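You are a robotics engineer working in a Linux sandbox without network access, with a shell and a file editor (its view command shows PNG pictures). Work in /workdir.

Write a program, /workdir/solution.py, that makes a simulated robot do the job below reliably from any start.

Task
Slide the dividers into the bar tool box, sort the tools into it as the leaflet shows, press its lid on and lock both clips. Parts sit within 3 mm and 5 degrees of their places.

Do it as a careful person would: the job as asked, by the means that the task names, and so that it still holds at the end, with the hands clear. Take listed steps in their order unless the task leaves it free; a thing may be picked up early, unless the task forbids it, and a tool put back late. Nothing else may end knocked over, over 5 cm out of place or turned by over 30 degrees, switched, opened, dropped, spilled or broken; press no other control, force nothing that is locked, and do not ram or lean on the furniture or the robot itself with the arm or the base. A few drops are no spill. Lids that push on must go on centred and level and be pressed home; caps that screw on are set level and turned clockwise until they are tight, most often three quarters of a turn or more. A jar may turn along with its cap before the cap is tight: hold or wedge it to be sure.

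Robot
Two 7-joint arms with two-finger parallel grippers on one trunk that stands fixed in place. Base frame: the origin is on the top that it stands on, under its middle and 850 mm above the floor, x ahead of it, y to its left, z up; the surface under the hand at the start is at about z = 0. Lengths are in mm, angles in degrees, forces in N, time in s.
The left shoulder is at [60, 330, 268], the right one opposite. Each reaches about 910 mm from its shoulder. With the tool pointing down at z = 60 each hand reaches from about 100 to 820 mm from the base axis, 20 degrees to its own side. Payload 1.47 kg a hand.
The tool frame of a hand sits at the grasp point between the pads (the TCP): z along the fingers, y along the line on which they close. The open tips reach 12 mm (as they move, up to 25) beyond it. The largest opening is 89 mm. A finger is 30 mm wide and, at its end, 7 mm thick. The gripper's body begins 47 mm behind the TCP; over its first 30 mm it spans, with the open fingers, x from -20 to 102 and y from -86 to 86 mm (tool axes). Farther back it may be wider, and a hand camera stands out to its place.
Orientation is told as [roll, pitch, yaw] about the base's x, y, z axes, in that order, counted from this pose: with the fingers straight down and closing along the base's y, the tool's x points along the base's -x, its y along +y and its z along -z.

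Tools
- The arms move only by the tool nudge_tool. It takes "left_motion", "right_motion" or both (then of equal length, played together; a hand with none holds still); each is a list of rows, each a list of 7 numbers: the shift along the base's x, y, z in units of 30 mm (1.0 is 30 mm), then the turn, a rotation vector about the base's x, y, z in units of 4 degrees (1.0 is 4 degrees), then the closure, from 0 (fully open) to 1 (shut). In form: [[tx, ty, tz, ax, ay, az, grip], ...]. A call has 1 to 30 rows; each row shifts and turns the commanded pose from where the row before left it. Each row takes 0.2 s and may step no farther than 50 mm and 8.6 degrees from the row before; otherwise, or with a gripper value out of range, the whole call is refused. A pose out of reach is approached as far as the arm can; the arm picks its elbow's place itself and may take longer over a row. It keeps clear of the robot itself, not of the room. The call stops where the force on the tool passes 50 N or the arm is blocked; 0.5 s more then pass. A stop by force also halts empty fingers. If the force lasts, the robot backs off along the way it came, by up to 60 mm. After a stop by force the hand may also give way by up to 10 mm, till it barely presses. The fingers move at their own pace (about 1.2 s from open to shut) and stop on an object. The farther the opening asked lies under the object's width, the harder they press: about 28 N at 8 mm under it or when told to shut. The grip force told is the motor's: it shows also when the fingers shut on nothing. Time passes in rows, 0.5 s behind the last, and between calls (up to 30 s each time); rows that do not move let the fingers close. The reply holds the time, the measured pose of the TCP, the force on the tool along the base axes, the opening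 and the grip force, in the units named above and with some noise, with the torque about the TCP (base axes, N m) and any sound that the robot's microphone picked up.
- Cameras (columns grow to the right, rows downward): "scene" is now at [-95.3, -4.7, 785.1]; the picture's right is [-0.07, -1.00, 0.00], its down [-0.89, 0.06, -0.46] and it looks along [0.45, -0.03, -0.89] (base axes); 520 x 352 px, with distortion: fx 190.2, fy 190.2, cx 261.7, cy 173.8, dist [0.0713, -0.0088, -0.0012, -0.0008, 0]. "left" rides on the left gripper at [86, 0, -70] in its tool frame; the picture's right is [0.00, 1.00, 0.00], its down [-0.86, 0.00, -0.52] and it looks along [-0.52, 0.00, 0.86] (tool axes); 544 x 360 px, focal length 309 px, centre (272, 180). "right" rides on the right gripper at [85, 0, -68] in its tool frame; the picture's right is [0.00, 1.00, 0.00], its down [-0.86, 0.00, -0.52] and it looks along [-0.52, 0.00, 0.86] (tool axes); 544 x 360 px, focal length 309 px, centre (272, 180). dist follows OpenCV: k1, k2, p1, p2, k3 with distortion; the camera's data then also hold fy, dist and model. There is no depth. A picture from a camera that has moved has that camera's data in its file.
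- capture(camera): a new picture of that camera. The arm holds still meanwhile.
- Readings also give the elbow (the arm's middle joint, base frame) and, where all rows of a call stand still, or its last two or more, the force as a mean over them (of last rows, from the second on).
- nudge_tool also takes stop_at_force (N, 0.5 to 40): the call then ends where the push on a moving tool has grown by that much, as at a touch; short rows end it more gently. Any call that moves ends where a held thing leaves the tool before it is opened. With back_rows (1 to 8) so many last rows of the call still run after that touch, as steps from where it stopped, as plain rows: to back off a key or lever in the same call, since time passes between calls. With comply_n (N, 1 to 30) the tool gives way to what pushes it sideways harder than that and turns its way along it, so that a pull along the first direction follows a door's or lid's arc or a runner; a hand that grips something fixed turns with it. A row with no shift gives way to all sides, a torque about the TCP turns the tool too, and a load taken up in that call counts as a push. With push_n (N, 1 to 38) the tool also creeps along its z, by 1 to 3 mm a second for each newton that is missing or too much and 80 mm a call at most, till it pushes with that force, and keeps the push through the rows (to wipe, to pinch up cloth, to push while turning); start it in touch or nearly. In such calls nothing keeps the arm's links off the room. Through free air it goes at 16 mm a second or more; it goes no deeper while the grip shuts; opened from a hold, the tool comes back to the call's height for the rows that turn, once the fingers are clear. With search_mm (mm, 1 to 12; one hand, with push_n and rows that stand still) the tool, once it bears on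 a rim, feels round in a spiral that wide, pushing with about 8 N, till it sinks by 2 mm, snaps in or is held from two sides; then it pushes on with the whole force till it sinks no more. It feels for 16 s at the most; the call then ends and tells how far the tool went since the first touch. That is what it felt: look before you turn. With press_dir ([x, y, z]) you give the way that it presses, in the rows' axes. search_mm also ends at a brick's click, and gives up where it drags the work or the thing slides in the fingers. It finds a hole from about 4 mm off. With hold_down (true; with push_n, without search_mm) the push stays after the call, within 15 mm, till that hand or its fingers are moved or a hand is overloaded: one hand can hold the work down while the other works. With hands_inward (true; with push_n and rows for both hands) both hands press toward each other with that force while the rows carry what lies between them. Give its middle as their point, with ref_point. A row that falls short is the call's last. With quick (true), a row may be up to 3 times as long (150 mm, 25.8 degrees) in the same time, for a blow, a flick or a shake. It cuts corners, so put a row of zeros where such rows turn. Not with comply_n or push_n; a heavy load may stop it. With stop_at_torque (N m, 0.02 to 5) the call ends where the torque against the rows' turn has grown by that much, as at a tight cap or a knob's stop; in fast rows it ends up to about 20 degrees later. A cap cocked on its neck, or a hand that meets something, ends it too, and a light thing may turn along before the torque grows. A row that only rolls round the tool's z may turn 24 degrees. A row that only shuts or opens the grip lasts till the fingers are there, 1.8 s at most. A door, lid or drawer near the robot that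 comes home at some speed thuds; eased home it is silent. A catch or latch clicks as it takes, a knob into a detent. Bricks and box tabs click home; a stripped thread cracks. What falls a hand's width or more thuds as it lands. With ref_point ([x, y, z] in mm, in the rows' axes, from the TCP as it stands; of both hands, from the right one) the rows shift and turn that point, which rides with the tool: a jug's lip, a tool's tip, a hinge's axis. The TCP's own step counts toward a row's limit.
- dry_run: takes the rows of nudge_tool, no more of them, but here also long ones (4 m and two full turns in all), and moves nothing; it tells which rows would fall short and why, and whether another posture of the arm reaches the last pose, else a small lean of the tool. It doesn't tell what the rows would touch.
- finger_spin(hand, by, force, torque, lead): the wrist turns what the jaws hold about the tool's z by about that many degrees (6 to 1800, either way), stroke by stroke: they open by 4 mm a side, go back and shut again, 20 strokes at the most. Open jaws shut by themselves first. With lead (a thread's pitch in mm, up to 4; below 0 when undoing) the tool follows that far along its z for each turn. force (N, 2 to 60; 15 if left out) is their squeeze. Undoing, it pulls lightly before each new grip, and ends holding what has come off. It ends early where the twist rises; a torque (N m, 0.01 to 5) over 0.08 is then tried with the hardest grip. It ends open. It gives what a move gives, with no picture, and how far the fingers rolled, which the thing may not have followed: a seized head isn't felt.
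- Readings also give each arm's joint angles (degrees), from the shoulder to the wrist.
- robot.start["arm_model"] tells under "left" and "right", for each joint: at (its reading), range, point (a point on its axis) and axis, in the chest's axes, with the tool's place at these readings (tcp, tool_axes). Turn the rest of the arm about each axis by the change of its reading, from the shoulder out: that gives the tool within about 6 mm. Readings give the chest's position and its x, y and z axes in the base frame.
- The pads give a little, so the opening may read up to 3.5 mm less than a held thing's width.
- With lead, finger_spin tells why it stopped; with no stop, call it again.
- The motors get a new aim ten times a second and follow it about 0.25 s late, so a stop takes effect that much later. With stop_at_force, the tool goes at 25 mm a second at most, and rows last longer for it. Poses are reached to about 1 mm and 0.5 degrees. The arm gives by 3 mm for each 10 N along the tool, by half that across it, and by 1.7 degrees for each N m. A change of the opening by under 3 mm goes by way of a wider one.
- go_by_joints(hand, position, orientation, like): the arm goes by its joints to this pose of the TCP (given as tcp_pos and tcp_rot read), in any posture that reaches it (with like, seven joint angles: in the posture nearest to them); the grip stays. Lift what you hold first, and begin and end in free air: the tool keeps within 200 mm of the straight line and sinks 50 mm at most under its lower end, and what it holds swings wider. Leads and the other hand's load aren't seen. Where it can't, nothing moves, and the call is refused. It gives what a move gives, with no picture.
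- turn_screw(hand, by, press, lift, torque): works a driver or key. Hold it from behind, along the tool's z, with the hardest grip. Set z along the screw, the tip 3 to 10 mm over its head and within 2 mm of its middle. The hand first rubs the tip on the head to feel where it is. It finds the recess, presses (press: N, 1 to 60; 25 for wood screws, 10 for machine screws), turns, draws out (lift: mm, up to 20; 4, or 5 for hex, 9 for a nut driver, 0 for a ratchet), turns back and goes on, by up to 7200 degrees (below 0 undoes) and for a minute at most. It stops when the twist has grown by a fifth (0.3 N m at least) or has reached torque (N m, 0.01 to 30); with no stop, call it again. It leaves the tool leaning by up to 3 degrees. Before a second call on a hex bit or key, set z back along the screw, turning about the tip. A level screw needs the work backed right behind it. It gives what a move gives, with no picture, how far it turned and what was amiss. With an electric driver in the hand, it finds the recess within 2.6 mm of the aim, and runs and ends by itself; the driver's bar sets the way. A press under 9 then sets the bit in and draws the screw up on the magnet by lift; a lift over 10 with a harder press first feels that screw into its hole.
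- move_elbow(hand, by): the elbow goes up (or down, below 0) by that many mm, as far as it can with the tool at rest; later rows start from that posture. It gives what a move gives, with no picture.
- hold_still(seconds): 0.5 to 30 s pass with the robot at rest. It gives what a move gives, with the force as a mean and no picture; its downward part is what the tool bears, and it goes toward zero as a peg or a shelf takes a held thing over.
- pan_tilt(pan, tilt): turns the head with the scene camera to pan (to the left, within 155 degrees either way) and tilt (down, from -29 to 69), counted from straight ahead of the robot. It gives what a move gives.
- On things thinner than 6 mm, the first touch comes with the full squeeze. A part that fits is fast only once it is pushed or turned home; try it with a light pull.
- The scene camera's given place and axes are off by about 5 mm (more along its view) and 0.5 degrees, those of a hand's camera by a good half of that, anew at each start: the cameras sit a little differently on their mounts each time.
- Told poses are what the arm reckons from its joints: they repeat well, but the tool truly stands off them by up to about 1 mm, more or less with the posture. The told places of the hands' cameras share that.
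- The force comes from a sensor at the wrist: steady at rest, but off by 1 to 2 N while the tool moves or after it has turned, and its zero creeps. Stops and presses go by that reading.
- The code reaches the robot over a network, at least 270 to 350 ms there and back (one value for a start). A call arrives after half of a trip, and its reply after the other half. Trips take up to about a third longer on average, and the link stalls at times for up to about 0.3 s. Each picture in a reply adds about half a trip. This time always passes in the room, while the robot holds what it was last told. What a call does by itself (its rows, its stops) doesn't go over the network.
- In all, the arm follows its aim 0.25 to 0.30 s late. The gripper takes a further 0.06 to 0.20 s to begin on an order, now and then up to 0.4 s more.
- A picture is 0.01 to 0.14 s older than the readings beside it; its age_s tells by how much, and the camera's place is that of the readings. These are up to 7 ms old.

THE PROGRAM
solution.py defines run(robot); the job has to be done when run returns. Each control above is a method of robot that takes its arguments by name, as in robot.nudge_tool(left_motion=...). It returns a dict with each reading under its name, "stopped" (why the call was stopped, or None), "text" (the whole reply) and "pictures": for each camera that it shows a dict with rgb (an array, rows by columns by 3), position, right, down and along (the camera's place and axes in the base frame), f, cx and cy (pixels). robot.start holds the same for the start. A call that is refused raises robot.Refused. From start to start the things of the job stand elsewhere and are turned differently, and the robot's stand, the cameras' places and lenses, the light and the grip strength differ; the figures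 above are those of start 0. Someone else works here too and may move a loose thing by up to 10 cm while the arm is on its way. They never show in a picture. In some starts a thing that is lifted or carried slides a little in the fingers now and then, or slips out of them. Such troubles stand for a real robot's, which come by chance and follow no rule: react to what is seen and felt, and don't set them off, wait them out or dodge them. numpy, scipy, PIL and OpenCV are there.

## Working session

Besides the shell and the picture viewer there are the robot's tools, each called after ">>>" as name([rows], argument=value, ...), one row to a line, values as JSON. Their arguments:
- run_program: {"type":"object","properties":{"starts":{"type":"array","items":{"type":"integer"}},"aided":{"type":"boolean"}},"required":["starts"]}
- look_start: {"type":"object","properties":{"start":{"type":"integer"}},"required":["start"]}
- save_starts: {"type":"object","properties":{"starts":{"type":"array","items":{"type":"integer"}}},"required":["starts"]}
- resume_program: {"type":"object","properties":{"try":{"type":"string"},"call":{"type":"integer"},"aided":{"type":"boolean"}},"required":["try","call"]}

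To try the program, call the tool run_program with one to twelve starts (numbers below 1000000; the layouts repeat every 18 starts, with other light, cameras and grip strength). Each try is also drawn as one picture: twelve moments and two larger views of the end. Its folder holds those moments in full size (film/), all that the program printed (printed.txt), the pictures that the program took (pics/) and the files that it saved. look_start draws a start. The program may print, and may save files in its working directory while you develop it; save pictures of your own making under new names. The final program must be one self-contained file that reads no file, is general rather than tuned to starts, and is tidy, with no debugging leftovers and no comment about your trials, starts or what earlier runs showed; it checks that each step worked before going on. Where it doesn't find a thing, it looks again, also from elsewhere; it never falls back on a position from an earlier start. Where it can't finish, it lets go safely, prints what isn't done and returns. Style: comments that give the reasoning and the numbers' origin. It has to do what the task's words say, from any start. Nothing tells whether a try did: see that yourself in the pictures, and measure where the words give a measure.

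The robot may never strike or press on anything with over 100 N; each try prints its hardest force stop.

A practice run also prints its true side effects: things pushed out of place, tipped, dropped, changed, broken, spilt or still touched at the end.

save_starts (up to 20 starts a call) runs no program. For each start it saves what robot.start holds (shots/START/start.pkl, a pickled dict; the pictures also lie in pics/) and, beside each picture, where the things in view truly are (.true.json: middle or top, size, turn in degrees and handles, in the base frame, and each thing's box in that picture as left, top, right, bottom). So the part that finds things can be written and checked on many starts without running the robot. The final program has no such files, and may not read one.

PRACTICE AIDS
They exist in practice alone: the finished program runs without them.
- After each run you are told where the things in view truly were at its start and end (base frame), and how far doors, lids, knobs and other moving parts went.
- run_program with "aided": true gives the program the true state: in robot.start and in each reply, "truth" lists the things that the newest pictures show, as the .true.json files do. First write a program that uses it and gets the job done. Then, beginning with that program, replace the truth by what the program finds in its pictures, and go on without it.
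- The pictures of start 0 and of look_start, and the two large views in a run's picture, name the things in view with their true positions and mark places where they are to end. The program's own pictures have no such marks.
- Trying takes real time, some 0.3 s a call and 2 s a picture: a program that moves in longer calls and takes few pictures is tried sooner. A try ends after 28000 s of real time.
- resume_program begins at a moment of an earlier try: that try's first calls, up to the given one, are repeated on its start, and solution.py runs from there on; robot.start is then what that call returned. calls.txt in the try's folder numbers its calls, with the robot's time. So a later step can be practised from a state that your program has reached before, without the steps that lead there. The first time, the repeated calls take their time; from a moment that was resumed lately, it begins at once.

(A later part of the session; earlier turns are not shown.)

```bash
cd /workdir/dev; sed -n 400,702p p4_job.py; cat dbg.py
```

```text
    def deliver(self, thing, route, in_hand):
        """Carry a thing to the box and bring it down; where it catches, try a little beside."""
        arm = route.arm
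        for aside in thing.asides():
            where = shifted(route.where, aside)
            hold = Hold(arm, in_hand, self.box.pose)
            self.carry(thing, hold, where)
            if self.box_has_moved(arm):
                self.see_box(arm)
                hold.frame = self.box.pose
                self.carry(thing, hold, where)
            self.box_seen_by = None     # the least touch shifts it
            if thing.put(hold, where):
                return
            arm.move(self.hover(arm.aim, thing, in_hand), step=15)
        raise Trouble('it does not go down into its place')

    def transfer(self, thing, failed):
        """Move a thing into the box."""
        seen_by = self.box_seen_by if self.near_place(thing) else None
        try:
            route = self.choose(thing, failed)
        except NoWay:       # a closer look may show the room that seems to be lacking
            seen_by = self.arms[int(thing.pose[1, 3] < 0)]
            self.see_box(seen_by)
            self.locate(thing, seen_by)
            route = self.choose(thing, failed)
        for _ in range(3):
            if route.arm is seen_by:
                break
            if self.near_place(thing):
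                self.inspect(thing, route.arm)
            else:
                if route.arm is not self.box_seen_by:
                    self.see_box(route.arm)
                self.locate(thing, route.arm)
            seen_by, route = route.arm, self.choose(thing, failed)
        self.working = arm = route.arm
        origin = thing.pose @ route.spin
        try:
            arm.other.park()
            in_hand = self.pick(thing, route)
            try:
                if not route.into_box:
                    return self.put_down(thing, route, in_hand, self.box.pose @ route.where)
                self.deliver(thing, route, in_hand)
            except Trouble:
                if arm.load is not None:
                    self.put_down(thing, route, in_hand, origin)
                raise
            arm.let_go(arm.width + thing.slack)
            self.note(thing, self.box.pose @ thing.place)
        except NoWay:
            failed.append(route)
            raise
        finally:
            self.withdraw(arm)

    def put_down(self, thing, route, in_hand, where):
        arm, hold = route.arm, Hold(route.arm, in_hand, np.eye(4))
        self.withdraw(arm)
        self.carry(thing, hold, where)
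        hold.set_down(where)
        arm.let_go(route.grasp.opening)
        self.note(thing, where)

    @staticmethod
    def withdraw(arm):
        if arm.aim[2, 3] < 165:
            arm.move(raised(arm.aim, 10), at_height(arm.aim, 175))

    def reach_in(self, tools, width, height):
        """Bring the hand that last saw the box above the best of some poses in the box."""
        arm, tools = self.working, [self.box.pose @ tool for tool in tools]
        paths = [(at_height(tool, 160), tool) for tool in tools]
        cost, index, joints = self.easiest(arm, paths, width, self.everything())
        if not np.isfinite(cost):
            raise NoWay(f'the {arm.name} hand does not reach into the box')
        arm.grip(width)
        arm.travel(paths[index][0], joints)
        arm.steer(raised(tools[index], height))
        return arm, tools[index]

    def nudge(self, thing, shift):
        arm = self.working
        try:
            return thing.nudge(self, shift)
        except NoWay:
            self.working = arm.other
            raise
        finally:
            self.withdraw(arm)

    def pack(self, thing):
        thing.packed, failed, reason = False, [], 'it does not stay in its place'
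        for attempt in range(12):
            try:
                if thing.pose is None:
                    self.hunt(thing)
                if self.near_place(thing):
                    self.inspect(thing, self.working)
                    shift, angle = thing.misplacement(self.box.pose)
                    off = max(length(shift) / thing.near_enough, angle / STRAIGHT_ENOUGH)
                    if off < (1 if attempt < 3 else 1.3):
                        break
                    if self.nudge(thing, shift):
                        continue
                    if not thing.retrievable:
                        print(f'{thing.name}: seen {length(shift):.1f} mm off, and left so')
                        break
                self.transfer(thing, failed)
            except Trouble as trouble:
                reason = trouble
                print(f'{thing.name}: {trouble}')
        else:
            raise Trouble(f'{thing.name}: {reason}')
        thing.packed = True

    # The clips

    def clip_ways(self, end):
        """(cost, arm, side, path) for one hand to stroke a clip shut, the easiest first."""
        ways = []
        for arm, side, (lean, yaw) in itertools.product(self.arms, (1, -1), CLIP_STANCES):
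            beside = np.array([(156, 62, 128), *CLIP_LIFT, (176, 60, 60)]) - lean / np.array([np.inf, 2.4, 7])
            tips = pose(roll=-side * lean) @ pinch([0, 0, 0], 0, yaw)
            path = np.array([end @ pose([x, side * y, z]) @ tips for x, y, z in [*beside, *CLIP_PUSH]])
            gap = arm.hand_gap(path, 0, self.everything()).min()
            cost = arm.plan(path[[0, 1, -1]])[0] if gap > 4 else np.inf
            if np.isfinite(cost):
                ways.append((cost + (max(lean / 2, -2 * lean) + max(30 - gap, 0)) / 10, arm, side, path))
        return sorted(ways, key=lambda way: way[0])

    def clip_teams(self, end):
        """Ways to stroke a clip, each with a pose in which the other hand steadies the box."""
        teams = []
        for own_cost, arm, side, path in self.clip_ways(end):
            if sum(team.cost < own_cost + 3 for team in teams) >= 3:
                break
            stroking, options = arm.plan(path[-1:])[1], []
            for (x, y), yaw, pitch in itertools.product(
                    [(-85, 0), *itertools.product((-15, -55), (30, -30))], range(0, 360, 90), (0, 25, -25)):
                press = end @ pinch([x, y, LID_TOP + abs(pitch) / 4], 0, yaw, pitch)
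                if arm.other.hand_gap(press, 0, self.everything()) > 10:
                    cost, joints = arm.other.plan([raised(press, 60), press], stroking)
                    if np.isfinite(cost):
                        options.append((cost + abs(pitch) / 25 - x / 25, press, joints))
            for cost, press, joints in sorted(options, key=lambda option: option[0])[:3]:
                beside, first = arm.plan(path[[0, 1, -1]], joints)
                if np.isfinite(beside):
                    teams.append(Team(own_cost + cost + beside, arm, side, path, first,
                                      press, joints))
                    break
        return sorted(teams, key=lambda team: team.cost)

    def make_room(self):
        """If a clip is too near the robot's own body, slide the box out by its rim.

        It stays well within the 50 mm and 30 degrees by which things may end out of place.
        """
        def cost(frame):
            near = min(frame, frame @ HALF_TURN, key=lambda end: end[0, 0])
            return min((team.cost for team in self.clip_teams(near)), default=np.inf)

        def room(frame):
            balls = place_balls(frame, Box.footprint)
            return self.room.gaps(balls, self.contents(), self.room.ground[1:]).min()

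        origin = self.box.pose
        if cost(origin) < 9:
            return
        frames = [shifted(origin, rot(2, toward) @ (32, 0, 0)) @ pose(yaw=yaw)
                  for yaw in (0, 20, -20) for toward in (0, 45, -45)]
        frames = [frame for frame in frames if room(frame) > min(8, room(origin) - 1)]
        goal = min([origin] + frames, key=cost)
        if goal is origin:
            return
        grasps = [pinch([x, y, RIM - 14], 4, yaw) for yaw in (0, 180)
                  for x, y in ((0, 92), (70, 92), (-70, 92), (81, -92))]
        options = []
        for arm, grasp in itertools.product(self.arms, grasps):
            path = np.array([raised(origin @ grasp, 65), origin @ grasp, goal @ grasp])
            if arm.hand_gap(path, 24, self.contents()).min() > 10:
                options.append((*arm.plan(path), arm, grasp))
        effort, joints, arm, grasp = min(options, key=lambda option: option[0], default=[np.inf] * 4)
        if not np.isfinite(effort):
            return
        self.see_box(arm)
        tool = self.box.pose @ grasp
        arm.grip(24)
        arm.travel(raised(tool, 65), joints)
        try:
            if arm.feel(tool, 3) < 3:
                arm.grip(0)
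                arm.feel(goal @ grasp, 6, step=3)
        finally:
            arm.grip(24)
            self.withdraw(arm)
        self.note(self.box, goal)
        self.see_box(arm)

    @staticmethod
    def stroke_clip(team, end, hanging):
        """The box slides at 1 N and a clip takes 5, so the other hand bears down on the lid."""
        arm, helper = team.arm, team.arm.other
        above, lift, corner, push = team.path[0], team.path[1:6], team.path[6], team.path[7:]
        inward, sideways = -end[:3, 0], -team.side * end[:3, 1]
        arm.park()
        arm.grip(0)
        helper.grip(0)
        helper.travel(raised(team.press, 60), team.press_joints)
        helper.steer(raised(team.press, 8), step=15)
        helper.press(16, helper.downward(), hold_down=True)
        try:
            arm.travel(above, team.joints)
            if hanging and arm.feel(lift[0], 4) < 3:
                arm.press(4, sideways, wait=4)
                arm.press(4, sideways, *lift)
                arm.move(shifted(arm.aim, -8 * sideways), step=4)
            else:
                arm.move(above, shifted(above, -20 * inward))
            if arm.move(corner, push[0], stop_at_force=8):
                arm.press(5, inward, wait=3)
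                # The finger rises with the clip till that leans by 30 degrees.  Any longer and
                # it would lift the box's end and set the whisk rolling.
                for _ in range(5):
                    if apply(inverse(end) @ arm.pose, UP * tip_reach(0))[0] > 162:
                        arm.press(5, inward, arm.pose, shifted(arm.pose, 4 * UP + 2.5 * inward))
                arm.press(3, inward, arm.pose, at_height(arm.pose, push[1][2, 3]))
                for force in (8, 13):
                    if 'click' not in arm.heard:
                        arm.press(force, inward, wait=1.4)
            arm.move(shifted(arm.aim, -8 * inward), step=4)
            arm.move(raised(arm.aim, 25), above, step=15)
            arm.park()
        finally:
            helper.move(shifted(helper.aim, -12 * helper.downward()), step=2)
            helper.move(raised(helper.aim, 60))

    def lock(self, name):
        """A clip clicks as it locks.  One that has only been raised stays up and is pushed anew."""
        hanging = True
        for attempt in range(5):
            end = self.box.pose @ pose(yaw=self.open_clips[name])
            teams = self.clip_teams(end)
            if not teams:
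                break
            team = teams[attempt // 2 % len(teams)]
            team.arm.heard = ''
            try:
                self.stroke_clip(team, end, hanging)
            except Trouble as trouble:
                print(f'{name}: {trouble}')
            views = [self.see_box(team.arm.other)]
            end = self.box.pose @ pose(yaw=self.open_clips[name])
            # A hanging clip agrees with its outline by 0.95, a locked one by 0.55 at the most.
            hanging = agreement(Box.clips[:1], end, views) > 0.72
            if 'click' in team.arm.heard and not hanging:
                del self.open_clips[name]
                return

    def do(self):
        self.take_stock()
        *contents, lid = self.things
        for thing in contents:
            if isinstance(thing, Whisk):    # it would roll if the box were moved later
                self.make_room()
            self.pack(thing)
        # What has play in its compartment may have been shifted by the work beside it.
        for thing in contents:
            if thing.name in ('charger', 'sticker roll', 'cup 3', 'whisk'):
                self.pack(thing)
        self.pack(lid)
        # From now on the lid is all that can be seen of the box.
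        self.box.pieces = [piece._replace(corners=apply(lid.place, piece.corners))
                           for piece in lid.pieces]
        self.see_box(self.working)
        for name in list(self.open_clips):
            self.lock(name)

    def leave(self):
        """Set down whatever is still held, and take the hands away."""
        for arm in self.arms:
            try:
                if arm.load is not None:
                    arm.feel(at_height(arm.pose, 25), 3)
                    arm.let_go(arm.width + 10)
                self.withdraw(arm)
                arm.park()
            except (Trouble, self.robot.Refused) as trouble:
                print(f'The {arm.name} arm stays where it is: {trouble}')


def run(robot):
    job = Job(robot)
    try:
        job.do()
    except (Trouble, robot.Refused) as trouble:
        print(f'Stopped: {trouble}')
    job.leave()
    undone = [thing.name for thing in job.things if not thing.packed] + list(job.open_clips)
    print(f'Not done: {", ".join(undone)}.' if undone else 'The box is packed, shut and locked.')

# ---- development wrapper
import sys, time, pickle, traceback
class Spy:
    def __init__(s, robot):
        s._r = robot; s.start = robot.start; s.Refused = robot.Refused; s.truth = {}; s.n = 0; s.watch = None; s.tag = ''; s.last = robot.start; s.shots = open('shots.pks', 'wb')
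        s.log = open('log.txt', 'w'); s.note(robot.start)
    def note(s, o):
        s.now = o.get('truth') or getattr(s, 'now', [])
    def __getattr__(s, name):
        f = getattr(s._r, name)
        def call(**k):
            try: o = f(**k)
            except s.Refused as e:
                print('   REFUSED', name, e, k if name == 'go_by_joints' else '', file=s.log, flush=True); raise
            s.n += 1; s.note(o)
            if s.n > 750: raise RuntimeError('too many calls')
            if 'time_s' in o: s.last = o
            if name == 'capture':
                c = k['camera']; p = dict(o['pictures'][c]); im = p.pop('rgb'); p.update(png=cv2.imencode('.png', im)[1], tag=s.tag, hand=c, truth=o.get('truth'), call=s.n)
                if c != 'scene': p.update(pose=tool_pose(s.last[c + '_tcp_pos'], *s.last[c + '_tcp_rot'][::-1]), w=s.last[c + '_width'], mount=s.job.arms[c == 'right'].mount.copy(), box=s.job.box.pose, load=s.job.arms[c == 'right'].load)
                pickle.dump(p, s.shots); s.shots.flush()
            h = k.get('hand') or ('left' if 'left_motion' in k else 'right' if 'right_motion' in k else getattr(s, 'h', 'left')); s.h = h
            extra = [l for l in o['text'].split('\n') if not l.startswith(('time_s', 'left_', 'right_', 'chest', 'head', 'taken', 'left joints allow', 'right joints allow', 'stops so far'))]
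            opt = {a: b for a, b in k.items() if a not in ('hand', 'left_motion', 'right_motion', 'position', 'orientation', 'like')}
            t = f'   #{s.n} {name[:5]} {h[0]} {opt or ""}'
            if h + '_motion' in k: t += ' d=' + str((np.sum(k[h + '_motion'], 0)[:3] * 30).round(1).tolist())
            if 'time_s' in o: t += f" t={o['time_s']} {o[h+'_tcp_pos']} {o[h+'_tcp_rot']} F{o[h+'_ft_force']} T{o[h+'_wrist_torque']} w={o[h+'_width']}/{o[h+'_finger_force']}"
            if name == 'go_by_joints': t += ' q' + str(np.round(o[h + '_joint angles']).astype(int).tolist())
            if s.watch and s.watch[1].load is not None:
                th, arm, hold = s.watch; P = arm.pose
                if 'time_s' in o: r = o[arm.name + '_tcp_rot']; P = tool_pose(o[arm.name + '_tcp_pos'], *r[::-1])
                C = [(apply(inverse(P), x['centre']) - hold[:3, 3], x) for x in s.now if x['name'] == TRUE[th.name[:4]]]
                if C: d, x = min(C, key=lambda c: length(c[0])); t += f" INHAND{d.round().astype(int).tolist()} tilt {x['tilt']}/{angle_between((P @ hold)[:3, 2], UP):.0f}"
            extra = [l.replace('the force on the tool changed by as much as was asked', 'FORCE').split('; the commanded')[0] for l in extra]
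            print(t.replace(', ', ','), *extra, file=s.log, flush=True)
            return o
        return call
TRUE = {'long': 'long divider', 'left': 'cross divider', 'righ': 'cross divider', 'shor': 'short divider', 'char': 'spare charger', 'stic': 'sticker roll', 'cup ': 'small measuring cup', 'whis': 'cased whisk', 'whit': 'straw bundle', 'blac': 'straw bundle', 'lid': 'tool box lid', 'box': 'bar tool box'}
RESUME = None; HOOK = None
def _near(th, p):
    C = [x for x in SPY.now if x['name'] == TRUE[th.name[:4]]]
    return min(C, key=lambda x: length(p - x['centre'])) if C else None
def _true_off(job, th):
    b = _near(job.box, np.zeros(3))
    if not b: return None
    B = pose([*b['centre'][:2], 0], yaw=heading(job.box.pose[:, 0])); x = _near(th, (B @ th.place)[:3, 3])
    return x and ((apply(inverse(B), x['centre']) - th.place[:3, 3]).round().astype(int).tolist(), x.get('tilt'), round(wrap(x['yaw'] - b['yaw'], 90)) if th.name[:3] not in ('cup', 'sti') else 0)
def _wrap(cls, name, before=None, after=None):
    f = getattr(cls, name)
    def g(*a, **k):
        old = SPY.tag; SPY.tag = name + ' ' + ' '.join(x.name for x in a if isinstance(x, Thing))
        if before: before(*a)
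        try: r = f(*a, **k)
        finally: SPY.tag = old
        if after: after(r, *a)
        return r
    setattr(cls, name, g)
_agreement = agreement; SCORES = []
def agreement(*a): SCORES.append(_agreement(*a)); return SCORES[-1]
def _scores(): o = np.sort(SCORES)[::-1][:4]; SCORES.clear(); return ' '.join('%.2f' % x for x in o)
def _spot(r, job, th, *a):
    x = r and _near(th, th.pose[:3, 3])
    print('SPOT', th.name, r, _scores(), *((th.pose[:3, 3].round(), 'err', th.pose[:3, 3] - x['centre'], round(wrap(heading(th.pose[:, 0]) - x['yaw'], 180), 1)) if x else ()))
def _insp(r, job, th, *a): print('INSPECT', th.name, _scores(), *((th.misplacement(job.box.pose)[0], round(th.misplacement(job.box.pose)[1], 1)) if th.pose is not None else ('LOST',)), 'true', _true_off(job, th))
def _save(job, th):
    print('STEP', getattr(th, 'name', th), 'call', SPY.n, 'cpu', round(time.process_time()))
    keep = [(o, o.robot) for o in (job, *job.arms)]
    for o, _ in keep: o.robot = None
    st = dict(things=[t.__dict__ for t in job.things + [job.box]], room=job.room.__dict__, arms=[(a.camera, a.mount, a.closure, a.aim) for a in job.arms], trays=job.trays)
    st['things'] = [{k: v for k, v in d.items() if k in ('pose', 'packed', 'home', 'proud')} for d in st['things']]
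    for o, r in keep: o.robot = r
    pickle.dump(st, open(f'state{SPY.n}.pkl', 'wb'))
def _hunt(job, th):
    print('HUNT', th.name); SPY.hunts = SPY.__dict__.get('hunts', 0) + 1
    if SPY.hunts > 4: raise RuntimeError('too many hunts')
def _init(r, job, *a): SPY.job = job
def _picked(r, job, th, route): SPY.watch = (th, route.arm, r)
_wrap(Job, '__init__', None, _init); _wrap(Job, 'spot', lambda *a: SCORES.clear(), _spot); _wrap(Job, 'inspect', None, _insp); _wrap(Job, 'pack', _save); _wrap(Job, 'lock', _save)
_wrap(Job, 'still_there', lambda *a: SCORES.clear(), lambda r, job, th, arm: print('STILL', th.name, r, _scores()))
_wrap(Job, 'choose', None, lambda r, job, th, *a: print('CHOOSE', th.name, r.arm.name, round(r.cost, 1), 'grasp', round(r.grasp.cost, 1), r.grasp.width, '' if r.into_box else 'RELAY'))
_wrap(Job, 'make_room', lambda j: setattr(SPY, 'b0', j.box.pose), lambda r, j: j.box.pose is SPY.b0 or print('NOTE room', *difference(SPY.b0, j.box.pose))); _wrap(Job, 'pick', None, _picked); _wrap(Job, 'locate'); _wrap(Job, 'survey'); _wrap(Job, 'calibrate'); _wrap(Job, 'hunt', _hunt)
_wrap(Job, 'stroke_clip', lambda t, E, h: print('CLIP', h, t.arm.name, round(t.cost, 1), t.side, np.round(np.degrees(np.arcsin(-t.path[0][:3, 2] @ E[:3, :2])))), lambda r, t, *a: 'click' in t.arm.heard or print('NOTE no click')); Job.stroke_clip = staticmethod(Job.stroke_clip)
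_wrap(Job, 'box_has_moved', None, lambda r, *a: r and print('NOTE box moved', _scores()))
_wrap(Arm, 'feel', None, lambda r, *a: r and print('   left', round(r, 1)))
_Ti = Trouble.__init__
def _trouble(s, *a): _Ti(s, *a); print('RAISE', type(s).__name__, *a)
Trouble.__init__ = _trouble
_run = run
def run(robot):
    np.set_printoptions(precision=1, suppress=True, linewidth=200)
    spy = Spy(robot); out = sys.stdout; sys.stdout = spy.log; t0 = time.time()
    globals()['SPY'] = spy
    if RESUME:
        st = pickle.load(open(RESUME, 'rb')); s0 = pickle.load(open('/workdir/shots/0/start.pkl', 'rb'))
        spy.start = dict(s0, **{k: v for k, v in robot.hold_still(seconds=.5).items() if k != 'pictures'}); spy.last = spy.start
        def stock(job):
            for t, d in zip(job.things + [job.box], st['things']): t.__dict__.update(d)
            job.room.__dict__.update(st['room']); job.trays = st['trays']
            for a, d in zip(job.arms, st['arms']): a.camera, a.mount, a.closure, a.aim = d
        Job.take_stock = stock; pk = Job.pack; Job.pack = lambda job, th: th.packed or pk(job, th)
    if HOOK: HOOK()
    try:
        _run(spy)
        if 'truth' in robot.start:
            job = spy.job; spy.tag = 'final'; job.box.close_view(job.arms[1]); last = spy.now; job.arms[1].park(); spy.now = last
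            O = {t.name: _true_off(job, t) for t in job.things}; bad = {n: o for n, o in O.items() if not o or length(o[0]) > 2.9 or abs(o[2]) > 4 or abs(wrap(o[1], 90)) > 4 and 'straw' not in n}
            print('FINAL', O); print('VERDICT', bad, [x.get('now') for x in spy.now if 'clip' in x['name']])
    except Exception:
        traceback.print_exc(file=spy.log); print('CRASH', traceback.format_exc()[-300:], file=out)
    finally:
        print('real', round(time.time() - t0), 'cpu', round(time.process_time())); spy.log.flush(); sys.stdout = out
```

```bash
cd /workdir/dev; cat p2_eye.py; cat fake.py
```

```text
# ---------------------------------------------------------------------------------------------
# Seeing.  A thing is known by the outlines of a few convex pieces.  Most things are clear or
# white and the steel table glares, so only the direction of an edge counts, not its contrast.
# Pixels and directions in a picture are complex numbers: column + i row.
# ---------------------------------------------------------------------------------------------

# A cue tells what there is more of inside an outline than outside it: weights of red, green, blue.
ANY = None
BLUE, GREEN, YELLOW = (-0.3, -0.3, 0.6), (-0.5, 0.8, -0.3), (0.3, 0.3, -0.6)
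LIGHT, DARK, BROWN = (0.2, 0.2, 0.4), (-0.35, -0.35, -0.1), (0.35, 0.0, -0.65)

# `where` picks the points of the outline that count, if not all of them do.
Piece = collections.namedtuple('Piece', 'corners cue weight where', defaults=(ANY, 1.0, None))


def ring(radius, *heights):
    turn = np.exp(2j * np.pi * np.arange(24) / 24) * radius * 1.005
    return np.array([(p.real, p.imag, z) for p in turn for z in heights])


def slab(xs, ys, zs, bevel=0.0):
    """The corners of a cuboid; a single number stands for plus and minus that much."""
    spans = [(-s, s) if np.isscalar(s) else s for s in (xs, ys, zs)]
    corners = np.array(list(itertools.product(*spans)), float)
    inward = bevel * np.sign(np.round(corners.mean(0) - corners, 6))
    return np.unique(np.vstack([corners + inward * (1 - axis) for axis in np.eye(3)]), axis=0)


def sample(image, pixels):
    flat = pixels.astype(np.complex64).reshape(len(pixels), -1)
    values = cv2.remap(image, flat.real.copy(), flat.imag.copy(), cv2.INTER_LINEAR)
    return values.reshape(pixels.shape + image.shape[2:])


class View:
    """A picture and its camera; `mount` corrects the camera's told pose and may be improved."""

    def __init__(self, picture, mount=np.eye(4), hidden=()):
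        self.rgb = cv2.GaussianBlur(picture['rgb'].astype(np.float32), (0, 0), 0.8)
        axes = np.array([picture['right'], picture['down'], picture['along']]).T
        self.told = pose(picture['position'], Rotation.from_matrix(axes).as_matrix())
        self.mount = mount
        self.focal, self.centre = picture['f'], picture['cx'] - 0.5 + 1j * (picture['cy'] - 0.5)
        self.dist = picture.get('dist')
        # Most of any picture is plain, so the median slope is that of the grain.
        self.grain = max(float(np.median(length(self.rgb[:, 2:] - self.rgb[:, :-2]))) / 2, 0.8)
        self.open = np.pad(np.ones(np.subtract(self.rgb.shape[:2], 8), np.uint8), 4)
        for ball in hidden:
            at, size = self.project(ball[:3]), (ball[3] + 6) * self.scale(ball[:3])
            if abs(at) < 2000:
                cv2.circle(self.open, (int(at.real), int(at.imag)), int(size), 0, -1)

    def project(self, points, mount=None):
        local = apply(inverse(self.told @ (self.mount if mount is None else mount)), points)
        p = (local[..., 0] + 1j * local[..., 1]) / np.maximum(local[..., 2], 1)
        if self.dist is not None:
            k1, k2, p1, p2, k3 = self.dist
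            r2, skew = np.minimum(abs(p) ** 2, 2.5), p2 + 1j * p1
            p = p * (1 + r2 * (k1 + r2 * (k2 + r2 * k3))) + 2 * skew * r2 + np.conj(skew) * p * p
        return self.centre + self.focal * p

    def scale(self, point):
        """Pixels to the millimetre."""
        return self.focal / max((point - self.told[:3, 3]) @ self.told[:3, 2], 30)

    def shows(self, pixels):
        return sample(self.open, pixels) > 0

    def outline(self, piece, frame):
        """Points of a piece's outline that are in view, their pixels and outward directions."""
        pixels = self.project(apply(frame, piece.corners))
        start = cv2.convexHull(np.float32([pixels.real, pixels.imag]).T, returnPoints=False)[:, 0]
        end = np.roll(start, -1)
        sides = pixels[end] - pixels[start] + 1e-6
        counts = (24 / len(sides) + 48 * abs(sides) / abs(sides).sum()).astype(int)
        side = np.repeat(np.arange(len(sides)), counts)
        share = np.concatenate([np.arange(1, n + 1) / (n + 1) for n in counts])[:, None]
        points = piece.corners[start[side]] * (1 - share) + piece.corners[end[side]] * share
        pixels, outward = self.project(apply(frame, points)), -1j * sides[side] / abs(sides[side])
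        counted = piece.where(points) if piece.where else np.ones(len(points), bool)
        shown = self.shows(pixels) & counted
        return points[shown], pixels[shown], outward[shown], piece.weight / max(counted.sum(), 8)

    def slopes(self, cue, pixels, outward):
        """How steep the picture is across an outline, and from 0 to 1 how like an edge."""
        steps = outward[..., None] * np.array([-0.7 + 1j, -0.7 - 1j, 0.7 + 1j, 0.7 - 1j])
        a, b, c, d = np.moveaxis(sample(self.rgb, pixels[..., None] + steps), -2, 0)
        across, along = (a + b - c - d) / 2.8, (a + c - b - d) / 4
        across, along = [length(s) if cue is ANY else s @ cue for s in (across, along)]
        across = np.maximum(across, 0)
        return across, across ** 4 / (across ** 4 + (3 * along) ** 4 + (2 * self.grain) ** 4)

    def flow(self, cue, blur):
        """Each pixel's edge direction, shorter where it is faint; doubled if it has no sign."""
        image = self.rgb if cue is ANY else self.rgb @ np.float32(cue)
        dx, dy = (cv2.Sobel(image, -1, *order, scale=-1 / 8) for order in ((1, 0), (0, 1)))
        if cue is ANY:
            xx, xy, yy = (cv2.transform(a * b, np.ones((1, 3)))
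                          for a, b in ((dx, dx), (dx, dy), (dy, dy)))
            parts, faint = (xx - yy, 2 * xy, xx + yy), 4 * self.grain ** 2
        else:
            parts, faint = (dx, dy, cv2.magnitude(dx, dy)), self.grain
        x, y, size = (cv2.GaussianBlur(part, (0, 0), blur) for part in parts)
        return cv2.merge([x / (size + faint), y / (size + faint)])


def agreement(pieces, frame, views):
    """The share of a thing's outlines on which the pictures have a fitting edge."""
    found = shown = 0.0
    for view, piece in itertools.product(views, pieces):
        points, pixels, outward, weight = view.outline(piece, frame)
        if len(points):
            near = np.array([-1, 0, 1]) * max(0.7, 0.5 * view.scale(frame[:3, 3]))
            like = view.slopes(piece.cue, pixels[:, None] + outward[:, None] * near,
                               outward[:, None])[1]
            found += weight * like.max(1).sum()
            shown += weight * len(points)
    return found / max(shown, 0.35 * sum(piece.weight for piece in pieces))


def fit(pieces, frame, views, free=(0, 1, 5), mount=None, reaches=(4, 2.5, 1.5, 1.5)):
    """Draw a thing's outlines onto the nearest edges, looking so many mm to either side.

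    `free` lists what may change: shifts along (0 to 2) and turns about (3 to 5) the base's
    axes.  A `mount` that is given is improved too, in place.
    """
    def changed(values):
        change = np.zeros(12)
        change[unknown] = values
        return (pose(frame[:3, 3] + change[:3], turn_of(change[3:6]) @ frame[:3, :3]),
                None if mount is None else pose(change[6:9], turn_of(change[9:])))

    def misfit(values):
        moved, remount = changed(values)
        return np.concatenate([((view.project(apply(moved, points), remount) - edge) / outward).real
                               for view, points, edge, outward, _ in matches])

    unknown = list(free) + ([] if mount is None else list(range(6, 12)))
    # How far off the first guess may be; the last six are the scatter of the cameras' mounts.
    spread = np.array([3, 3, 3, 4, 4, 4, 2.5, 2.5, 5, 0.3, 0.3, 0.3])[unknown]
    values = np.zeros(len(unknown))
    if mount is not None:
        values[-6:] = np.concatenate(difference(np.eye(4), mount))
    for reach in reaches:
        matches = []
        for view in views:
            found = [nearest_edges(view, piece, changed(values)[0], reach) for piece in pieces]
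            if any(found):
                matches.append((view, *map(np.concatenate, zip(*filter(None, found)))))
        if not matches:
            break
        weight, off = np.concatenate([match[-1] for match in matches]), misfit(values)
        slope = np.array([misfit(values + step) - off for step in np.eye(len(values)) / 20]).T * 20
        for tolerance in np.array([1, 0.7, 0.5, 0.5]) * reach:
            pull = 40 * slope.T * weight / (1 + (off / tolerance) ** 2)
            step = -np.linalg.solve(pull @ slope + np.diag(spread ** -2.0),
                                    pull @ off + values / spread ** 2)
            values, off = values + step, off + slope @ step
        if mount is not None:
            mount[:] = changed(values)[1]
    return changed(values)[0]


def nearest_edges(view, piece, frame, reach):
    points, pixels, outward, weight = view.outline(piece, frame)
    if not len(points):
        return None
    steps = np.linspace(-1, 1, 21)
    reach = max(reach * view.scale(frame[:3, 3]), 2.0)
    steep, like = view.slopes(piece.cue, pixels[:, None] + outward[:, None] * reach * steps,
                              outward[:, None])
    before, middle, after = steep[:, :-2], steep[:, 1:-1], steep[:, 2:]
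    merit = (middle >= np.maximum(before, after)) * like[:, 1:-1]
    best = np.arange(len(points)), (merit * np.sqrt(middle) * (1.5 - steps[1:-1] ** 2)).argmax(1)
    peak = steps[1:-1][best[1]] + 0.05 * (after - before)[best] / np.maximum(
        (2 * middle - before - after)[best], 1e-3)
    return points, pixels + outward * reach * peak.clip(-1, 1), outward, weight * merit[best]


def search(pieces, start, views, radius, turns=(0,), count=1, step=3.0):
    """The likeliest poses of a thing, shifted level from `start` and turned by one of `turns`.

    The pictures' edges are laid onto the level of each piece's top, where those of the thing
    coincide, and the piece's plan is slid over them.
    """
    plans = [piece.corners @ start[:3, :3].T for piece in pieces]
    rim = int(max(length(plan[:, :2]).max() for plan in plans) / step) + 2
    nx, ny = (np.broadcast_to(radius, 2) // step).astype(int)
    grid = np.mgrid[-nx - rim:nx + rim + 1, -ny - rim:ny + rim + 1, 0:1][..., 0].transpose(1, 2, 0)
    layers = []
    for piece, plan in zip(pieces, plans):
        power = 2 if piece.cue is ANY else 1
        hull = cv2.convexHull(np.float32(plan[:, :2]))[:, 0] @ [1, 1j]
        top = np.mean([plan[abs(plan @ [1, 1j, 0] - corner) < 0.5, 2].max() for corner in hull])
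        level = grid * step + start[:3, 3] + UP * top
        total, seen = 0, 0
        for view in views:
            pixels = view.project(level)
            flow = view.flow(piece.cue, max(0.5 * step * view.focal / view.told[2, 3], 0.6))
            x_axis = np.gradient(pixels, axis=0) + 1j * np.gradient(pixels, axis=1)
            shown = view.shows(pixels)
            total += shown * (sample(flow, pixels) @ [1, -1j]) * (x_axis / abs(x_axis)) ** power
            seen += shown
        sides = np.roll(hull, -1) - hull
        marks = np.array([(corner + side * (k + 0.5) / n, -1j * side / abs(side))
                          for corner, side in zip(hull, sides)
                          for n in [1 + int(20 * abs(side) / abs(sides).sum())] for k in range(n)])
        if piece.where:
            points = [(p.real, p.imag, top) for p in marks[:, 0]]
            marks = marks[piece.where(points @ start[:3, :3])]
        edges = total / (seen + 0.3) * piece.weight / max(len(marks), 1)
        layers.append((np.float32(edges.real), np.float32(edges.imag), power, marks))
    best = np.full((2 * nx + 1, 2 * ny + 1), -np.inf, np.float32)
    best_turn = np.zeros_like(best)
    for turn in turns:
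        votes = np.zeros_like(best)
        for real, imag, power, marks in layers:
            for point, outward in marks * np.exp(1j * np.radians(turn)):
                i, j = rim + round(point.real / step), rim + round(point.imag / step)
                window, wanted = np.s_[i:i + 2 * nx + 1, j:j + 2 * ny + 1], complex(outward ** power)
                votes += real[window] * wanted.real + imag[window] * wanted.imag
        best_turn[votes > best] = turn
        best = np.maximum(best, votes)
    peaks = np.argwhere(best == cv2.dilate(best, np.ones((7, 7))))
    peaks = peaks[np.argsort(-best[tuple(peaks.T)])[:count]]
    return [pose(start[:3, 3] + step * np.array([i - nx, j - ny, 0]),
                 rot(2, best_turn[i, j]) @ start[:3, :3]) for i, j in peaks]


# kinematic fake robot with perfect vision: python3 fake.py [jitter seed] starts...
from t4 import *
import t4, traceback
class Fake:
    class Refused(Exception): pass
    def __init__(s, start):
        s.start = start; s.q = {h: np.array(start[h + '_joint angles']) for h in ('left', 'right')}; s.w = dict(left=89., right=89.); s.held = dict(left=0, right=0); s.f = dict(left=0, right=0); s.n = 0; s.ref = 0; s.minroom = 99
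    def reply(s, text=''):
        s.n += 1; o = dict(text=text, stopped=None)
        for h, a in s.A.items():
            T = a.links(s.q[h])[1]
            o.update({h + '_tcp_pos': T[:3, 3], h + '_tcp_rot': Rotation.from_matrix(T[:3, :3] @ FINGERS_DOWN).as_euler('xyz', degrees=True), h + '_joint angles': s.q[h], h + '_width': s.w[h], h + '_ft_force': [0, 0, 0], h + '_finger_force': s.f[h]})
        return o
    def bad(s, a, Q):
        balls, tools = a.links(Q); hand = place_balls(tools, hand_balls(s.w[a.name])); o = a.other.body()
        return (Room.gaps_to(hand, s.job.room.groups['mast']).min() < 22 or Room.gaps_to(hand, a.other.column()).min() < 60 or ball_gap(np.concatenate([balls, hand], 1), o).min() < 15 or ball_gap(hand, balls[:, :3]).min() < 40)
    def go_by_joints(s, hand, position, orientation, like):
        if s.bad(s.A[hand], np.linspace(s.q[hand], like, 25)): s.ref += 1; raise s.Refused()
        s.q[hand] = np.array(like); return s.reply()
    def nudge_tool(s, left_motion=None, right_motion=None, **k):
        h = 'left' if left_motion else 'right'; a = s.A[h]; T = a.links(s.q[h])[1]; rows = left_motion or right_motion
        assert len(rows) <= 30, len(rows)
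        for i, r in enumerate(rows):
            T = pose(T[:3, 3] + np.array(r[:3]) * 30, turn_of(np.array(r[3:6]) * 4) @ T[:3, :3])
            if i % 4 == 0 or i == len(rows) - 1:
                o = a.postures(T)
                if not len(o) or length(o - s.q[h]).min() > 80:
                    if VERB: print('  short', h, s.q[h].round(), o[length(o - s.q[h]).argmin()].round() if len(o) else None, T[:3, 3].round(), np.sum(rows, 0)[:3] * 30, [f.name for f in traceback.extract_stack()[-6:-2]])
                    return s.reply('out of reach')
                s.q[h] = o[length(o - s.q[h]).argmin()]
        w = (1 - r[6]) * 89
        if w > s.held[h] and s.f[h]: s.held[h] = 0
        s.f[h] = 20 * (w < s.held[h]); s.w[h] = max(w, s.held[h])
        return s.reply('heard: snap click')
def trial(st, seed=None):
    job = mkjob(st); rb = job.robot = Fake(job.robot.start); rb.job = job; rb.A = {a.name: a for a in job.arms}; L = []
    for a in job.arms: a.robot = rb
    if seed is not None:
        rng = np.random.default_rng(seed * 100 + st)
        for th in job.things[4:]:
            P = th.pose
            for _ in range(20):
                d = rng.uniform(40, 100) * np.exp(1j * rng.uniform(0, 7)); th.pose = shifted(P, [d.real, d.imag, 0])
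                if job.room.gaps(place_balls(th.pose, th.balls()), [th.name], job.arms[0].columns()).min() > 8 and th.pose[0, 3] > 0: break
                th.pose = P
            job.note(th, th.pose)
    Arm.view = lambda a: None
    Job.spot = lambda *a, **k: True; Job.still_there = lambda *a: True; Job.box_has_moved = lambda *a: False; t4.agreement = lambda *a: 0; t4.polish = lambda p, f, *a: (1, f)
    t4.detect = lambda p, f, *a, **k: [(1, f)]
    def pick(job, th, route):
        rb.held[route.arm.name] = route.grasp.width
        if not route.into_box: L.append('relay ' + th.name)
        try: return PICK(job, th, route)
        except Trouble: rb.held[route.arm.name] = 0; raise
    def hunt(job, th): raise Trouble('hunt')
    Job.pick = pick; Job.hunt = hunt; t4.print = lambda *a: L.append(' '.join(map(str, a)))
    t0 = time.time()
    for a in job.arms: a.park()
    L.append(f'views {len(job.survey())}')
    for th in job.things + list(job.open_clips):
        if not isinstance(th, str) and th.name == 'whisk':
            b = job.box.pose; job.make_room(); b is job.box.pose or L.append(f'room {difference(b, job.box.pose)[0][:2]} {difference(b, job.box.pose)[1][2]:.0f}')
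        try: job.lock(th) if isinstance(th, str) else job.pack(th)
        except Trouble as e:
            L.append('!!!' + str(e) + ('' if isinstance(th, str) or th.pose is None else str(th.pose[:2, 3].round())))
            if not isinstance(th, str): job.note(th, job.box.pose @ th.place); th.packed = True
            for a in job.arms: a.load = None
    if job.open_clips: L.append('!!!' + str(job.open_clips))
    print(st, f'{time.time() - t0:.0f}s calls', rb.n, 'ref', rb.ref, ' | '.join(f'{k} x{n}' if n > 1 else k for k, n in collections.Counter(L).items()), flush=True)
PICK = Job.pick; import os; VERB = os.environ.get('V')
if __name__ == '__main__':
    a = sys.argv[1:]; seed = None
    if a and a[0] == 'jitter': seed = int(a[1]); a = a[2:]
    for st in map(int, a) if a else range(18): trial(st, seed)
```

```bash
cd /workdir/dev; cat lg; cat sum.py; grep -n "STEP right clip" ../runs/033_start9/log.txt; awk '/STEP right clip/,0' ../runs/033_start9/log.txt | cut -c1-230 | head -70
```

```text
#!/bin/bash
# lg RUN START FROM TO [width]
awk -v a=$3 -v b=$4 '/^   #/{n=substr($1,2)+0} n>=a && n<=b' /workdir/runs/$(printf %03d $1)_start$2/log.txt | grep -v ' captu ' | sed -E "s/ t=[0-9.]+//; s/'stop_at_force': /f/; s/stopped in row [0-9]+ \([a-z]+ hand\)://; s/nudge //; s/,'press_dir': \[[^]]*\]//; s/ T\[[^]]*\]//; s/^ +//; s/ +/ /g; s/\.0\b//g" | cut -c1-${5:-170}
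#!/usr/bin/env python3
# sum.py RUN [starts]: one line per step; clean steps are abbreviated
import sys, glob, re
run = int(sys.argv[1]); sel = sys.argv[2:]
for d in sorted(glob.glob(f'/workdir/runs/{run:03d}_start*'), key=lambda d: int(d.split('start')[1])):
    st = d.split('start')[1]
    if sel and st not in sel: continue
    L = open(d + '/log.txt').read().split('\n'); out = []; cur = ['stock']
    for l in L:
        l = l.replace(' divider', '').replace('-0. ', '0 ').replace('  ', ' ')
        if l.startswith('STEP'): out.append(cur); cur = [re.sub(r' cpu.*', '', l[5:]).replace(' call ', '#')]
        elif l.startswith('INSPECT'): cur.append('I' + re.sub(r'^INSPECT [a-z ]+(\d )?(\S+) [0-9. ]*', r'\2', l).replace(', ', ',').replace('true ', 't'))
        elif l.startswith('RAISE'): cur.append('!' + l[6:60])
        elif l.startswith(('HUNT', 'CLIP', 'VERDICT', 'real', 'Runtime', 'NOTE')) or 'Error' in l: cur.append(l[:260])
        elif l.startswith('  left') and float(l.split()[1]) > 5.5: cur.append('L' + l.split()[1])
        elif 'RELAY' in l: cur.append('RELAY')
        elif 'REFUSED' in l: cur.append('REF')
    out.append(cur); print('==', st, end=' ')
    for c in out:
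        D = []
        for x in c:
            if D and D[-1][0] == x: D[-1][1] += 1
            else: D.append([x, 1])
        t = '|'.join(x + (f' x{n}' if n > 1 else '') for x, n in D)
        if len(c) == 1 + (c[0] != 'stock') + (c[0][:4] == 'stic') and all(x[0] == 'I' for x in c[1:]): print('{' + c[0].replace(' ', '')[:3] + c[0][c[0].find('#'):] + (re.search(r't\(?(\[.*?\]|None)', c[-1]).group(1) if len(c) > 1 else '') + '}', end='')
        else: print('\n  ', t[:900])
582:STEP right clip call 427 cpu 54
STEP right clip call 427 cpu 54
CLIP True left 0.9 1 [0. 0.]
   #428 nudge l  d=[0.0,0.0,0.0] t=828.7 [231.2,532.8,408.1] [-0.1,0.1,-130.2] F[-0.3,0.3,-0.3] T[-0.05,-0.03,-0.02] w=0.0/22.7
   #429 nudge r  d=[0.0,0.0,0.0] t=830.9 [367.5,-20.6,213.9] [0.1,31.1,106.6] F[-0.2,-0.1,-1.9] T[-0.08,-0.05,0.02] w=0.0/20.4
   #430 go_by r  t=837.6 [296.6,-87.1,174.2] [-0.1,-0.1,17.6] F[-1.4,1.4,-11.8] T[-0.21,-0.19,-0.01] w=0.0/20.3 q[52,-22,-6,148,-3,54,-149]
   #431 nudge r  d=[0.3,0.1,-51.5] t=839.2 [297.3,-86.6,122.3] [-0.2,0.0,17.5] F[-1.3,1.3,-12.1] T[-0.19,-0.18,-0.01] w=0.0/19.7
   #432 nudge r {'push_n': 16,'press_dir': [-0.2478623174190063,-0.2544482836768711,-0.9347835805883489],'hold_down': True} d=[0.0,0.0,0.0] t=842.1 [295.5,-89.2,114.2] [0.5,-0.3,17.6] F[-3.6,-2.7,19.1] T[-0.41,0.16,-0.01] w=0.0/22
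   #433 go_by l  t=845.2 [477.4,393.4,312.5] [0.1,0.0,123.8] F[-0.1,0.1,0.3] T[-0.04,-0.01,-0.02] w=0.0/22.0 q[-9,-11,0,115,0,76,-65]
   #434 go_by l  t=847.6 [507.4,44.7,152.8] [-0.1,-0.2,17.7] F[1.1,-0.7,-0.8] T[0.04,0.16,-0.03] w=0.0/22.7 q[31,16,1,110,-1,54,-129]
   #435 nudge l {'stop_at_force': 4} d=[-2.1,-1.1,-102.1] t=853.4 [506.0,42.1,50.1] [-0.1,0.3,17.3] F[0.2,-0.2,0.3] T[0.02,0.04,0.0] w=0.0/22.4
   #436 nudge l {'push_n': 4,'press_dir': [0.30062672922192596,-0.9537418779089685,-0.0]} d=[0.0,0.0,0.0] t=858.2 [508.8,37.2,49.9] [0.0,0.4,17.3] F[-0.9,4.1,1.3] T[-0.06,0.02,-0.01] w=0.0/22.3
   #437 nudge l {'push_n': 4,'press_dir': [0.30062672922192596,-0.9537418779089685,-0.0]} d=[3.1,1.0,36.6] t=862.3 [513.7,32.8,88.9] [-0.3,0.2,17.3] F[0.5,0.1,-0.5] T[0.01,0.04,0.0] w=0.0/22.8
   #438 nudge l  d=[-2.4,7.6,0.0] t=863.7 [510.5,40.5,86.9] [-0.1,0.3,17.3] F[-0.1,-0.3,-0.2] T[0.06,-0.01,0.01] w=0.0/22.8
   #439 nudge l {'stop_at_force': 8} d=[25.2,-19.4,-7.2] t=866.6 [535.3,20.3,79.2] [0.5,-0.1,17.2] F[0.1,-0.1,0.1] T[0.02,0.02,0.0] w=0.0/23.5
   #440 nudge l {'push_n': 5,'press_dir': [-0.953741877908969,-0.30062672922192574,-0.0]} d=[0.0,0.0,0.0] t=870.5 [517.7,15.4,81.0] [0.3,-0.2,17.4] F[4.1,2.0,1.5] T[-0.05,0.08,-0.02] w=0.0/22.1
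   #441 nudge l {'push_n': 5,'press_dir': [-0.953741877908969,-0.30062672922192574,-0.0]} d=[-17.6,-5.5,22.6] t=873.7 [509.0,15.2,100.1] [0.3,-0.5,17.8] F[9.8,2.4,-5.0] T[0.05,-0.18,0.0] w=0.0/21.9 heard: click
   #442 nudge l  d=[7.6,2.4,0.0] t=875.1 [511.6,13.4,102.4] [0.3,-0.3,17.3] F[0.0,-0.2,0.3] T[0.02,0.01,0.01] w=0.0/22.3
   #443 nudge l  d=[-8.5,26.9,52.6] t=876.9 [503.3,41.1,154.4] [-0.1,0.6,17.3] F[-0.4,0.2,-0.3] T[-0.02,-0.04,-0.01] w=0.0/22.9
   #444 go_by l  t=879.3 [476.7,393.8,313.3] [-0.1,-0.8,123.8] F[-1.1,1.5,0.9] T[-0.18,-0.13,0.0] w=0.0/22.9 q[-7,-11,-1,115,-1,77,-64]
   #445 go_by l  t=881.7 [230.1,533.3,408.7] [0.1,0.0,-129.9] F[-1.2,0.9,0.9] T[-0.09,-0.15,0.0] w=0.0/22.7 q[-49,-38,-1,120,0,98,1]
   #446 nudge r  d=[3.0,3.1,11.2] t=884.0 [295.8,-87.9,114.0] [0.4,-0.1,17.5] F[-1.6,4.1,-2.7] T[-0.16,-0.08,-0.03] w=0.0/22.3
   #447 nudge r  d=[0.0,0.0,60.0] t=885.4 [293.7,-91.2,170.1] [0.1,0.1,17.5] F[-1.1,1.3,-11.9] T[-0.18,-0.15,-0.03] w=0.0/20.2
   #448 nudge r  d=[0.0,0.0,0.0] t=888.0 [293.7,-91.1,169.8] [0.1,0.2,17.5] F[-1.2,1.2,-11.9] T[-0.19,-0.16,-0.01] w=88.8/0.1
   #449 go_by r  t=890.1 [389.8,-98.3,214.2] [0.1,31.3,-72.7] F[-0.1,1.4,-3.9] T[0.09,0.08,0.01] w=88.8/0.1 q[28,-13,-8,138,35,59,-106]
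   #450 captu r {'camera': 'right'}
SPOT box True 0.89 0.24 [378. -62.   0.] err [ -1.8  -0.7 -43. ] 0.1
STEP left clip call 450 cpu 55
CLIP True right 0.7 -1 [0. 0.]
   #451 go_by r  t=894.7 [230.1,-533.2,408.6] [-0.1,0.1,129.8] F[-0.4,0.2,-0.5] T[-0.01,-0.05,-0.01] w=88.8/0.1 q[-49,-38,-1,120,0,98,1]
   #452 nudge r  d=[0.0,0.0,0.0] t=897.0 [230.6,-533.3,407.8] [0.1,0.0,130.0] F[-0.2,-0.1,-0.7] T[0.01,-0.03,0.0] w=0.0/21.3
   #453 nudge l  d=[0.0,0.0,0.0] t=898.0 [231.1,533.2,408.6] [0.0,0.0,-130.0] F[-1.5,1.1,0.9] T[-0.12,-0.19,0.01] w=0.0/22.7
   #454 go_by l  t=900.2 [483.7,356.3,325.0] [-0.4,0.4,-146.3] F[-1.3,1.4,0.5] T[-0.17,-0.16,0.01] w=0.0/23.5 q[-4,-11,0,113,0,78,30]
   #455 go_by l  t=902.3 [459.4,-37.2,174.5] [0.1,0.0,-162.8] F[-1.9,1.3,1.0] T[-0.16,-0.25,0.0] w=0.0/22.8 q[41,16,2,105,0,58,60]
   #456 nudge l  d=[-0.0,0.5,-51.8] t=904.0 [459.7,-36.9,122.4] [0.1,0.0,-162.8] F[-1.5,1.0,0.9] T[-0.11,-0.19,0.01] w=0.0/22.5
   #457 nudge l {'push_n': 16,'press_dir': [-0.26162450258926795,0.24027541927409865,-0.9347835805883489],'hold_down': True} d=[0.0,0.0,0.0] t=906.8 [457.1,-34.2,114.6] [0.8,0.2,-162.8] F[-1.9,2.6,18.5] T[-0.11,0.07,-0.02] w=0.0/2
   #458 go_by r  t=909.9 [379.4,-292.4,281.0] [0.0,0.3,164.2] F[-0.1,-0.1,0.1] T[0.01,-0.02,-0.01] w=0.0/20.9 q[3,-31,3,137,2,74,21]
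   #459 go_by r  t=912.0 [210.4,-49.0,153.0] [0.4,-0.1,-163.1] F[0.0,0.1,0.2] T[-0.01,0.0,0.01] w=0.0/20.8 q[53,-24,9,153,4,51,42]
   #460 nudge r {'stop_at_force': 4} d=[3.3,1.6,-102.3] t=917.0 [214.8,-46.8,49.7] [-0.4,-0.1,-162.9] F[0.1,-0.2,-0.1] T[0.02,0.02,0.01] w=0.0/21.1
   #461 nudge r {'push_n': 4,'press_dir': [0.29375943591948794,-0.9558793824579874,0.0]} d=[0.0,0.0,0.0] t=921.8 [218.0,-56.9,49.9] [-0.4,0.0,-162.8] F[-2.1,2.7,-0.7] T[-0.01,0.0,0.01] w=0.0/21.3
   #462 nudge r {'push_n': 4,'press_dir': [0.29375943591948794,-0.9558793824579874,0.0]} d=[-3.1,-0.9,36.6] t=925.9 [212.7,-62.9,86.0] [-0.1,-0.1,-162.8] F[-9.6,-1.4,2.6] T[-0.05,0.05,-0.09] w=0.0/20.9
   #463 nudge r  d=[-2.4,7.6,0.0] t=927.1 [214.1,-54.4,86.3] [-0.4,0.0,-163.0] F[0.0,-0.2,-0.1] T[0.04,-0.01,0.01] w=0.0/21.1
   #464 nudge r {'stop_at_force': 8} d=[-9.5,-28.5,-4.3] t=929.9 [204.1,-82.5,81.9] [-0.4,0.0,-163.0] F[0.0,0.4,0.2] T[-0.07,0.0,0.01] w=0.0/21.4
   #465 nudge r {'push_n': 5,'press_dir': [0.9558793824579881,0.2937594359194878,-0.0]} d=[0.0,0.0,0.0] t=933.8 [211.9,-80.6,82.2] [-0.2,0.2,-162.6] F[-5.8,-1.2,2.1] T[-0.01,0.0,0.03] w=0.0/22.1
   #466 nudge r {'push_n': 5,'press_dir': [0.9558793824579881,0.2937594359194878,-0.0]} d=[17.6,5.4,22.6] t=937.0 [232.1,-74.3,103.7] [-0.2,-0.1,-162.6] F[-7.1,-0.9,0.3] T[-0.07,0.14,0.04] w=0.0/22.0 heard: click
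   #467 nudge r  d=[-7.6,-2.4,0.0] t=938.2 [226.4,-75.8,105.0] [-0.3,0.4,-162.7] F[0.0,0.1,0.1] T[-0.01,0.01,0.01] w=0.0/21.2
   #468 nudge r  d=[-13.6,28.4,49.0] t=940.1 [212.2,-47.2,153.8] [-0.3,0.6,-163.1] F[0.0,0.2,-0.2] T[-0.02,0.0,0.0] w=0.0/21.2
   #469 go_by r  t=943.0 [379.4,-290.2,281.8] [0.1,0.2,164.4] F[0.1,0.0,-0.2] T[0.0,0.03,0.0] w=0.0/21.2 q[0,-31,6,137,3,74,20]
   #470 go_by r  t=945.2 [230.1,-532.8,408.5] [-0.3,0.0,129.9] F[0.0,0.1,-1.0] T[-0.01,0.02,0.01] w=0.0/20.7 q[-49,-38,-1,120,0,98,0]
   #471 nudge l  d=[3.1,-2.9,11.2] t=947.4 [457.2,-33.8,114.6] [-0.1,0.2,-163.0] F[0.1,1.1,3.3] T[-0.22,-0.17,0.03] w=0.0/22.5
   #472 nudge l  d=[0.0,0.0,60.0] t=948.6 [455.6,-34.0,173.9] [0.0,0.0,-163.0] F[-1.1,1.3,0.1] T[-0.15,-0.13,0.03] w=0.0/22.4
   #473 nudge l  d=[0.0,0.0,0.0] t=951.0 [456.7,-33.6,173.9] [-0.1,0.0,-163.0] F[-1.3,1.1,1.2] T[-0.13,-0.17,0.02] w=88.8/0.1
   #474 go_by l  t=954.2 [367.2,-26.3,217.0] [0.1,31.3,107.1] F[-0.7,0.7,0.7] T[-0.01,-0.05,0.07] w=88.8/0.1 q[55,-14,-8,144,29,24,-50]
   #475 captu l {'camera': 'left'}
SPOT box True 0.76 [383. -63.   0.] err [  1.    0.2 -43. ] -0.4
   #476 go_by l  t=956.9 [461.1,294.9,317.0] [9.9,17.8,163.5] F[-1.4,1.3,1.1] T[-0.09,-0.12,0.03] w=88.8/0.0 q[3,-26,-5,132,15,61,-25]
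   #477 go_by l  t=959.0 [230.1,532.8,408.8] [0.1,0.1,-129.8] F[-1.1,1.3,1.1] T[-0.13,-0.12,0.01] w=88.8/0.0 q[-49,-38,-1,120,0,98,1]
The box is packed, shut and locked.
   #478 nudge r  d=[0.0,0.0,0.0] t=961.2 [230.8,-532.9,408.2] [-0.2,-0.1,130.0] F[0.0,0.2,-0.8] T[-0.02,0.0,0.0] w=88.8/0.0
   #479 go_by r  t=964.6 [394.8,-98.8,213.8] [0.0,31.0,-71.6] F[0.1,1.6,-4.1] T[0.04,0.13,0.05] w=88.8/0.1 q[22,-12,-2,136,36,60,-108]
   #480 captu r {'camera': 'right'}
   #481 go_by r  t=968.2 [230.6,-532.9,408.8] [-0.1,0.0,129.8] F[0.0,0.2,-0.8] T[-0.03,0.01,-0.01] w=88.8/0.0 q[-49,-38,-1,120,0,98,1]
FINAL {'long divider': ([-1, 1, 0], 0, 0), 'left cross divider': ([1, 0, 0], 0, 0), 'right cross divider': ([0, 0, 0], 0, 0), 'short divider': ([1, 0, 0], 0, 0), 'charger': ([0, 0, 0], 0, -1), 'sticker roll': ([1, 0, 0], 0, 0), 'c
VERDICT {'whisk': ([13, 0, 0], 90, 0)} [-0.0, -0.0]
real 1526 cpu 56
```

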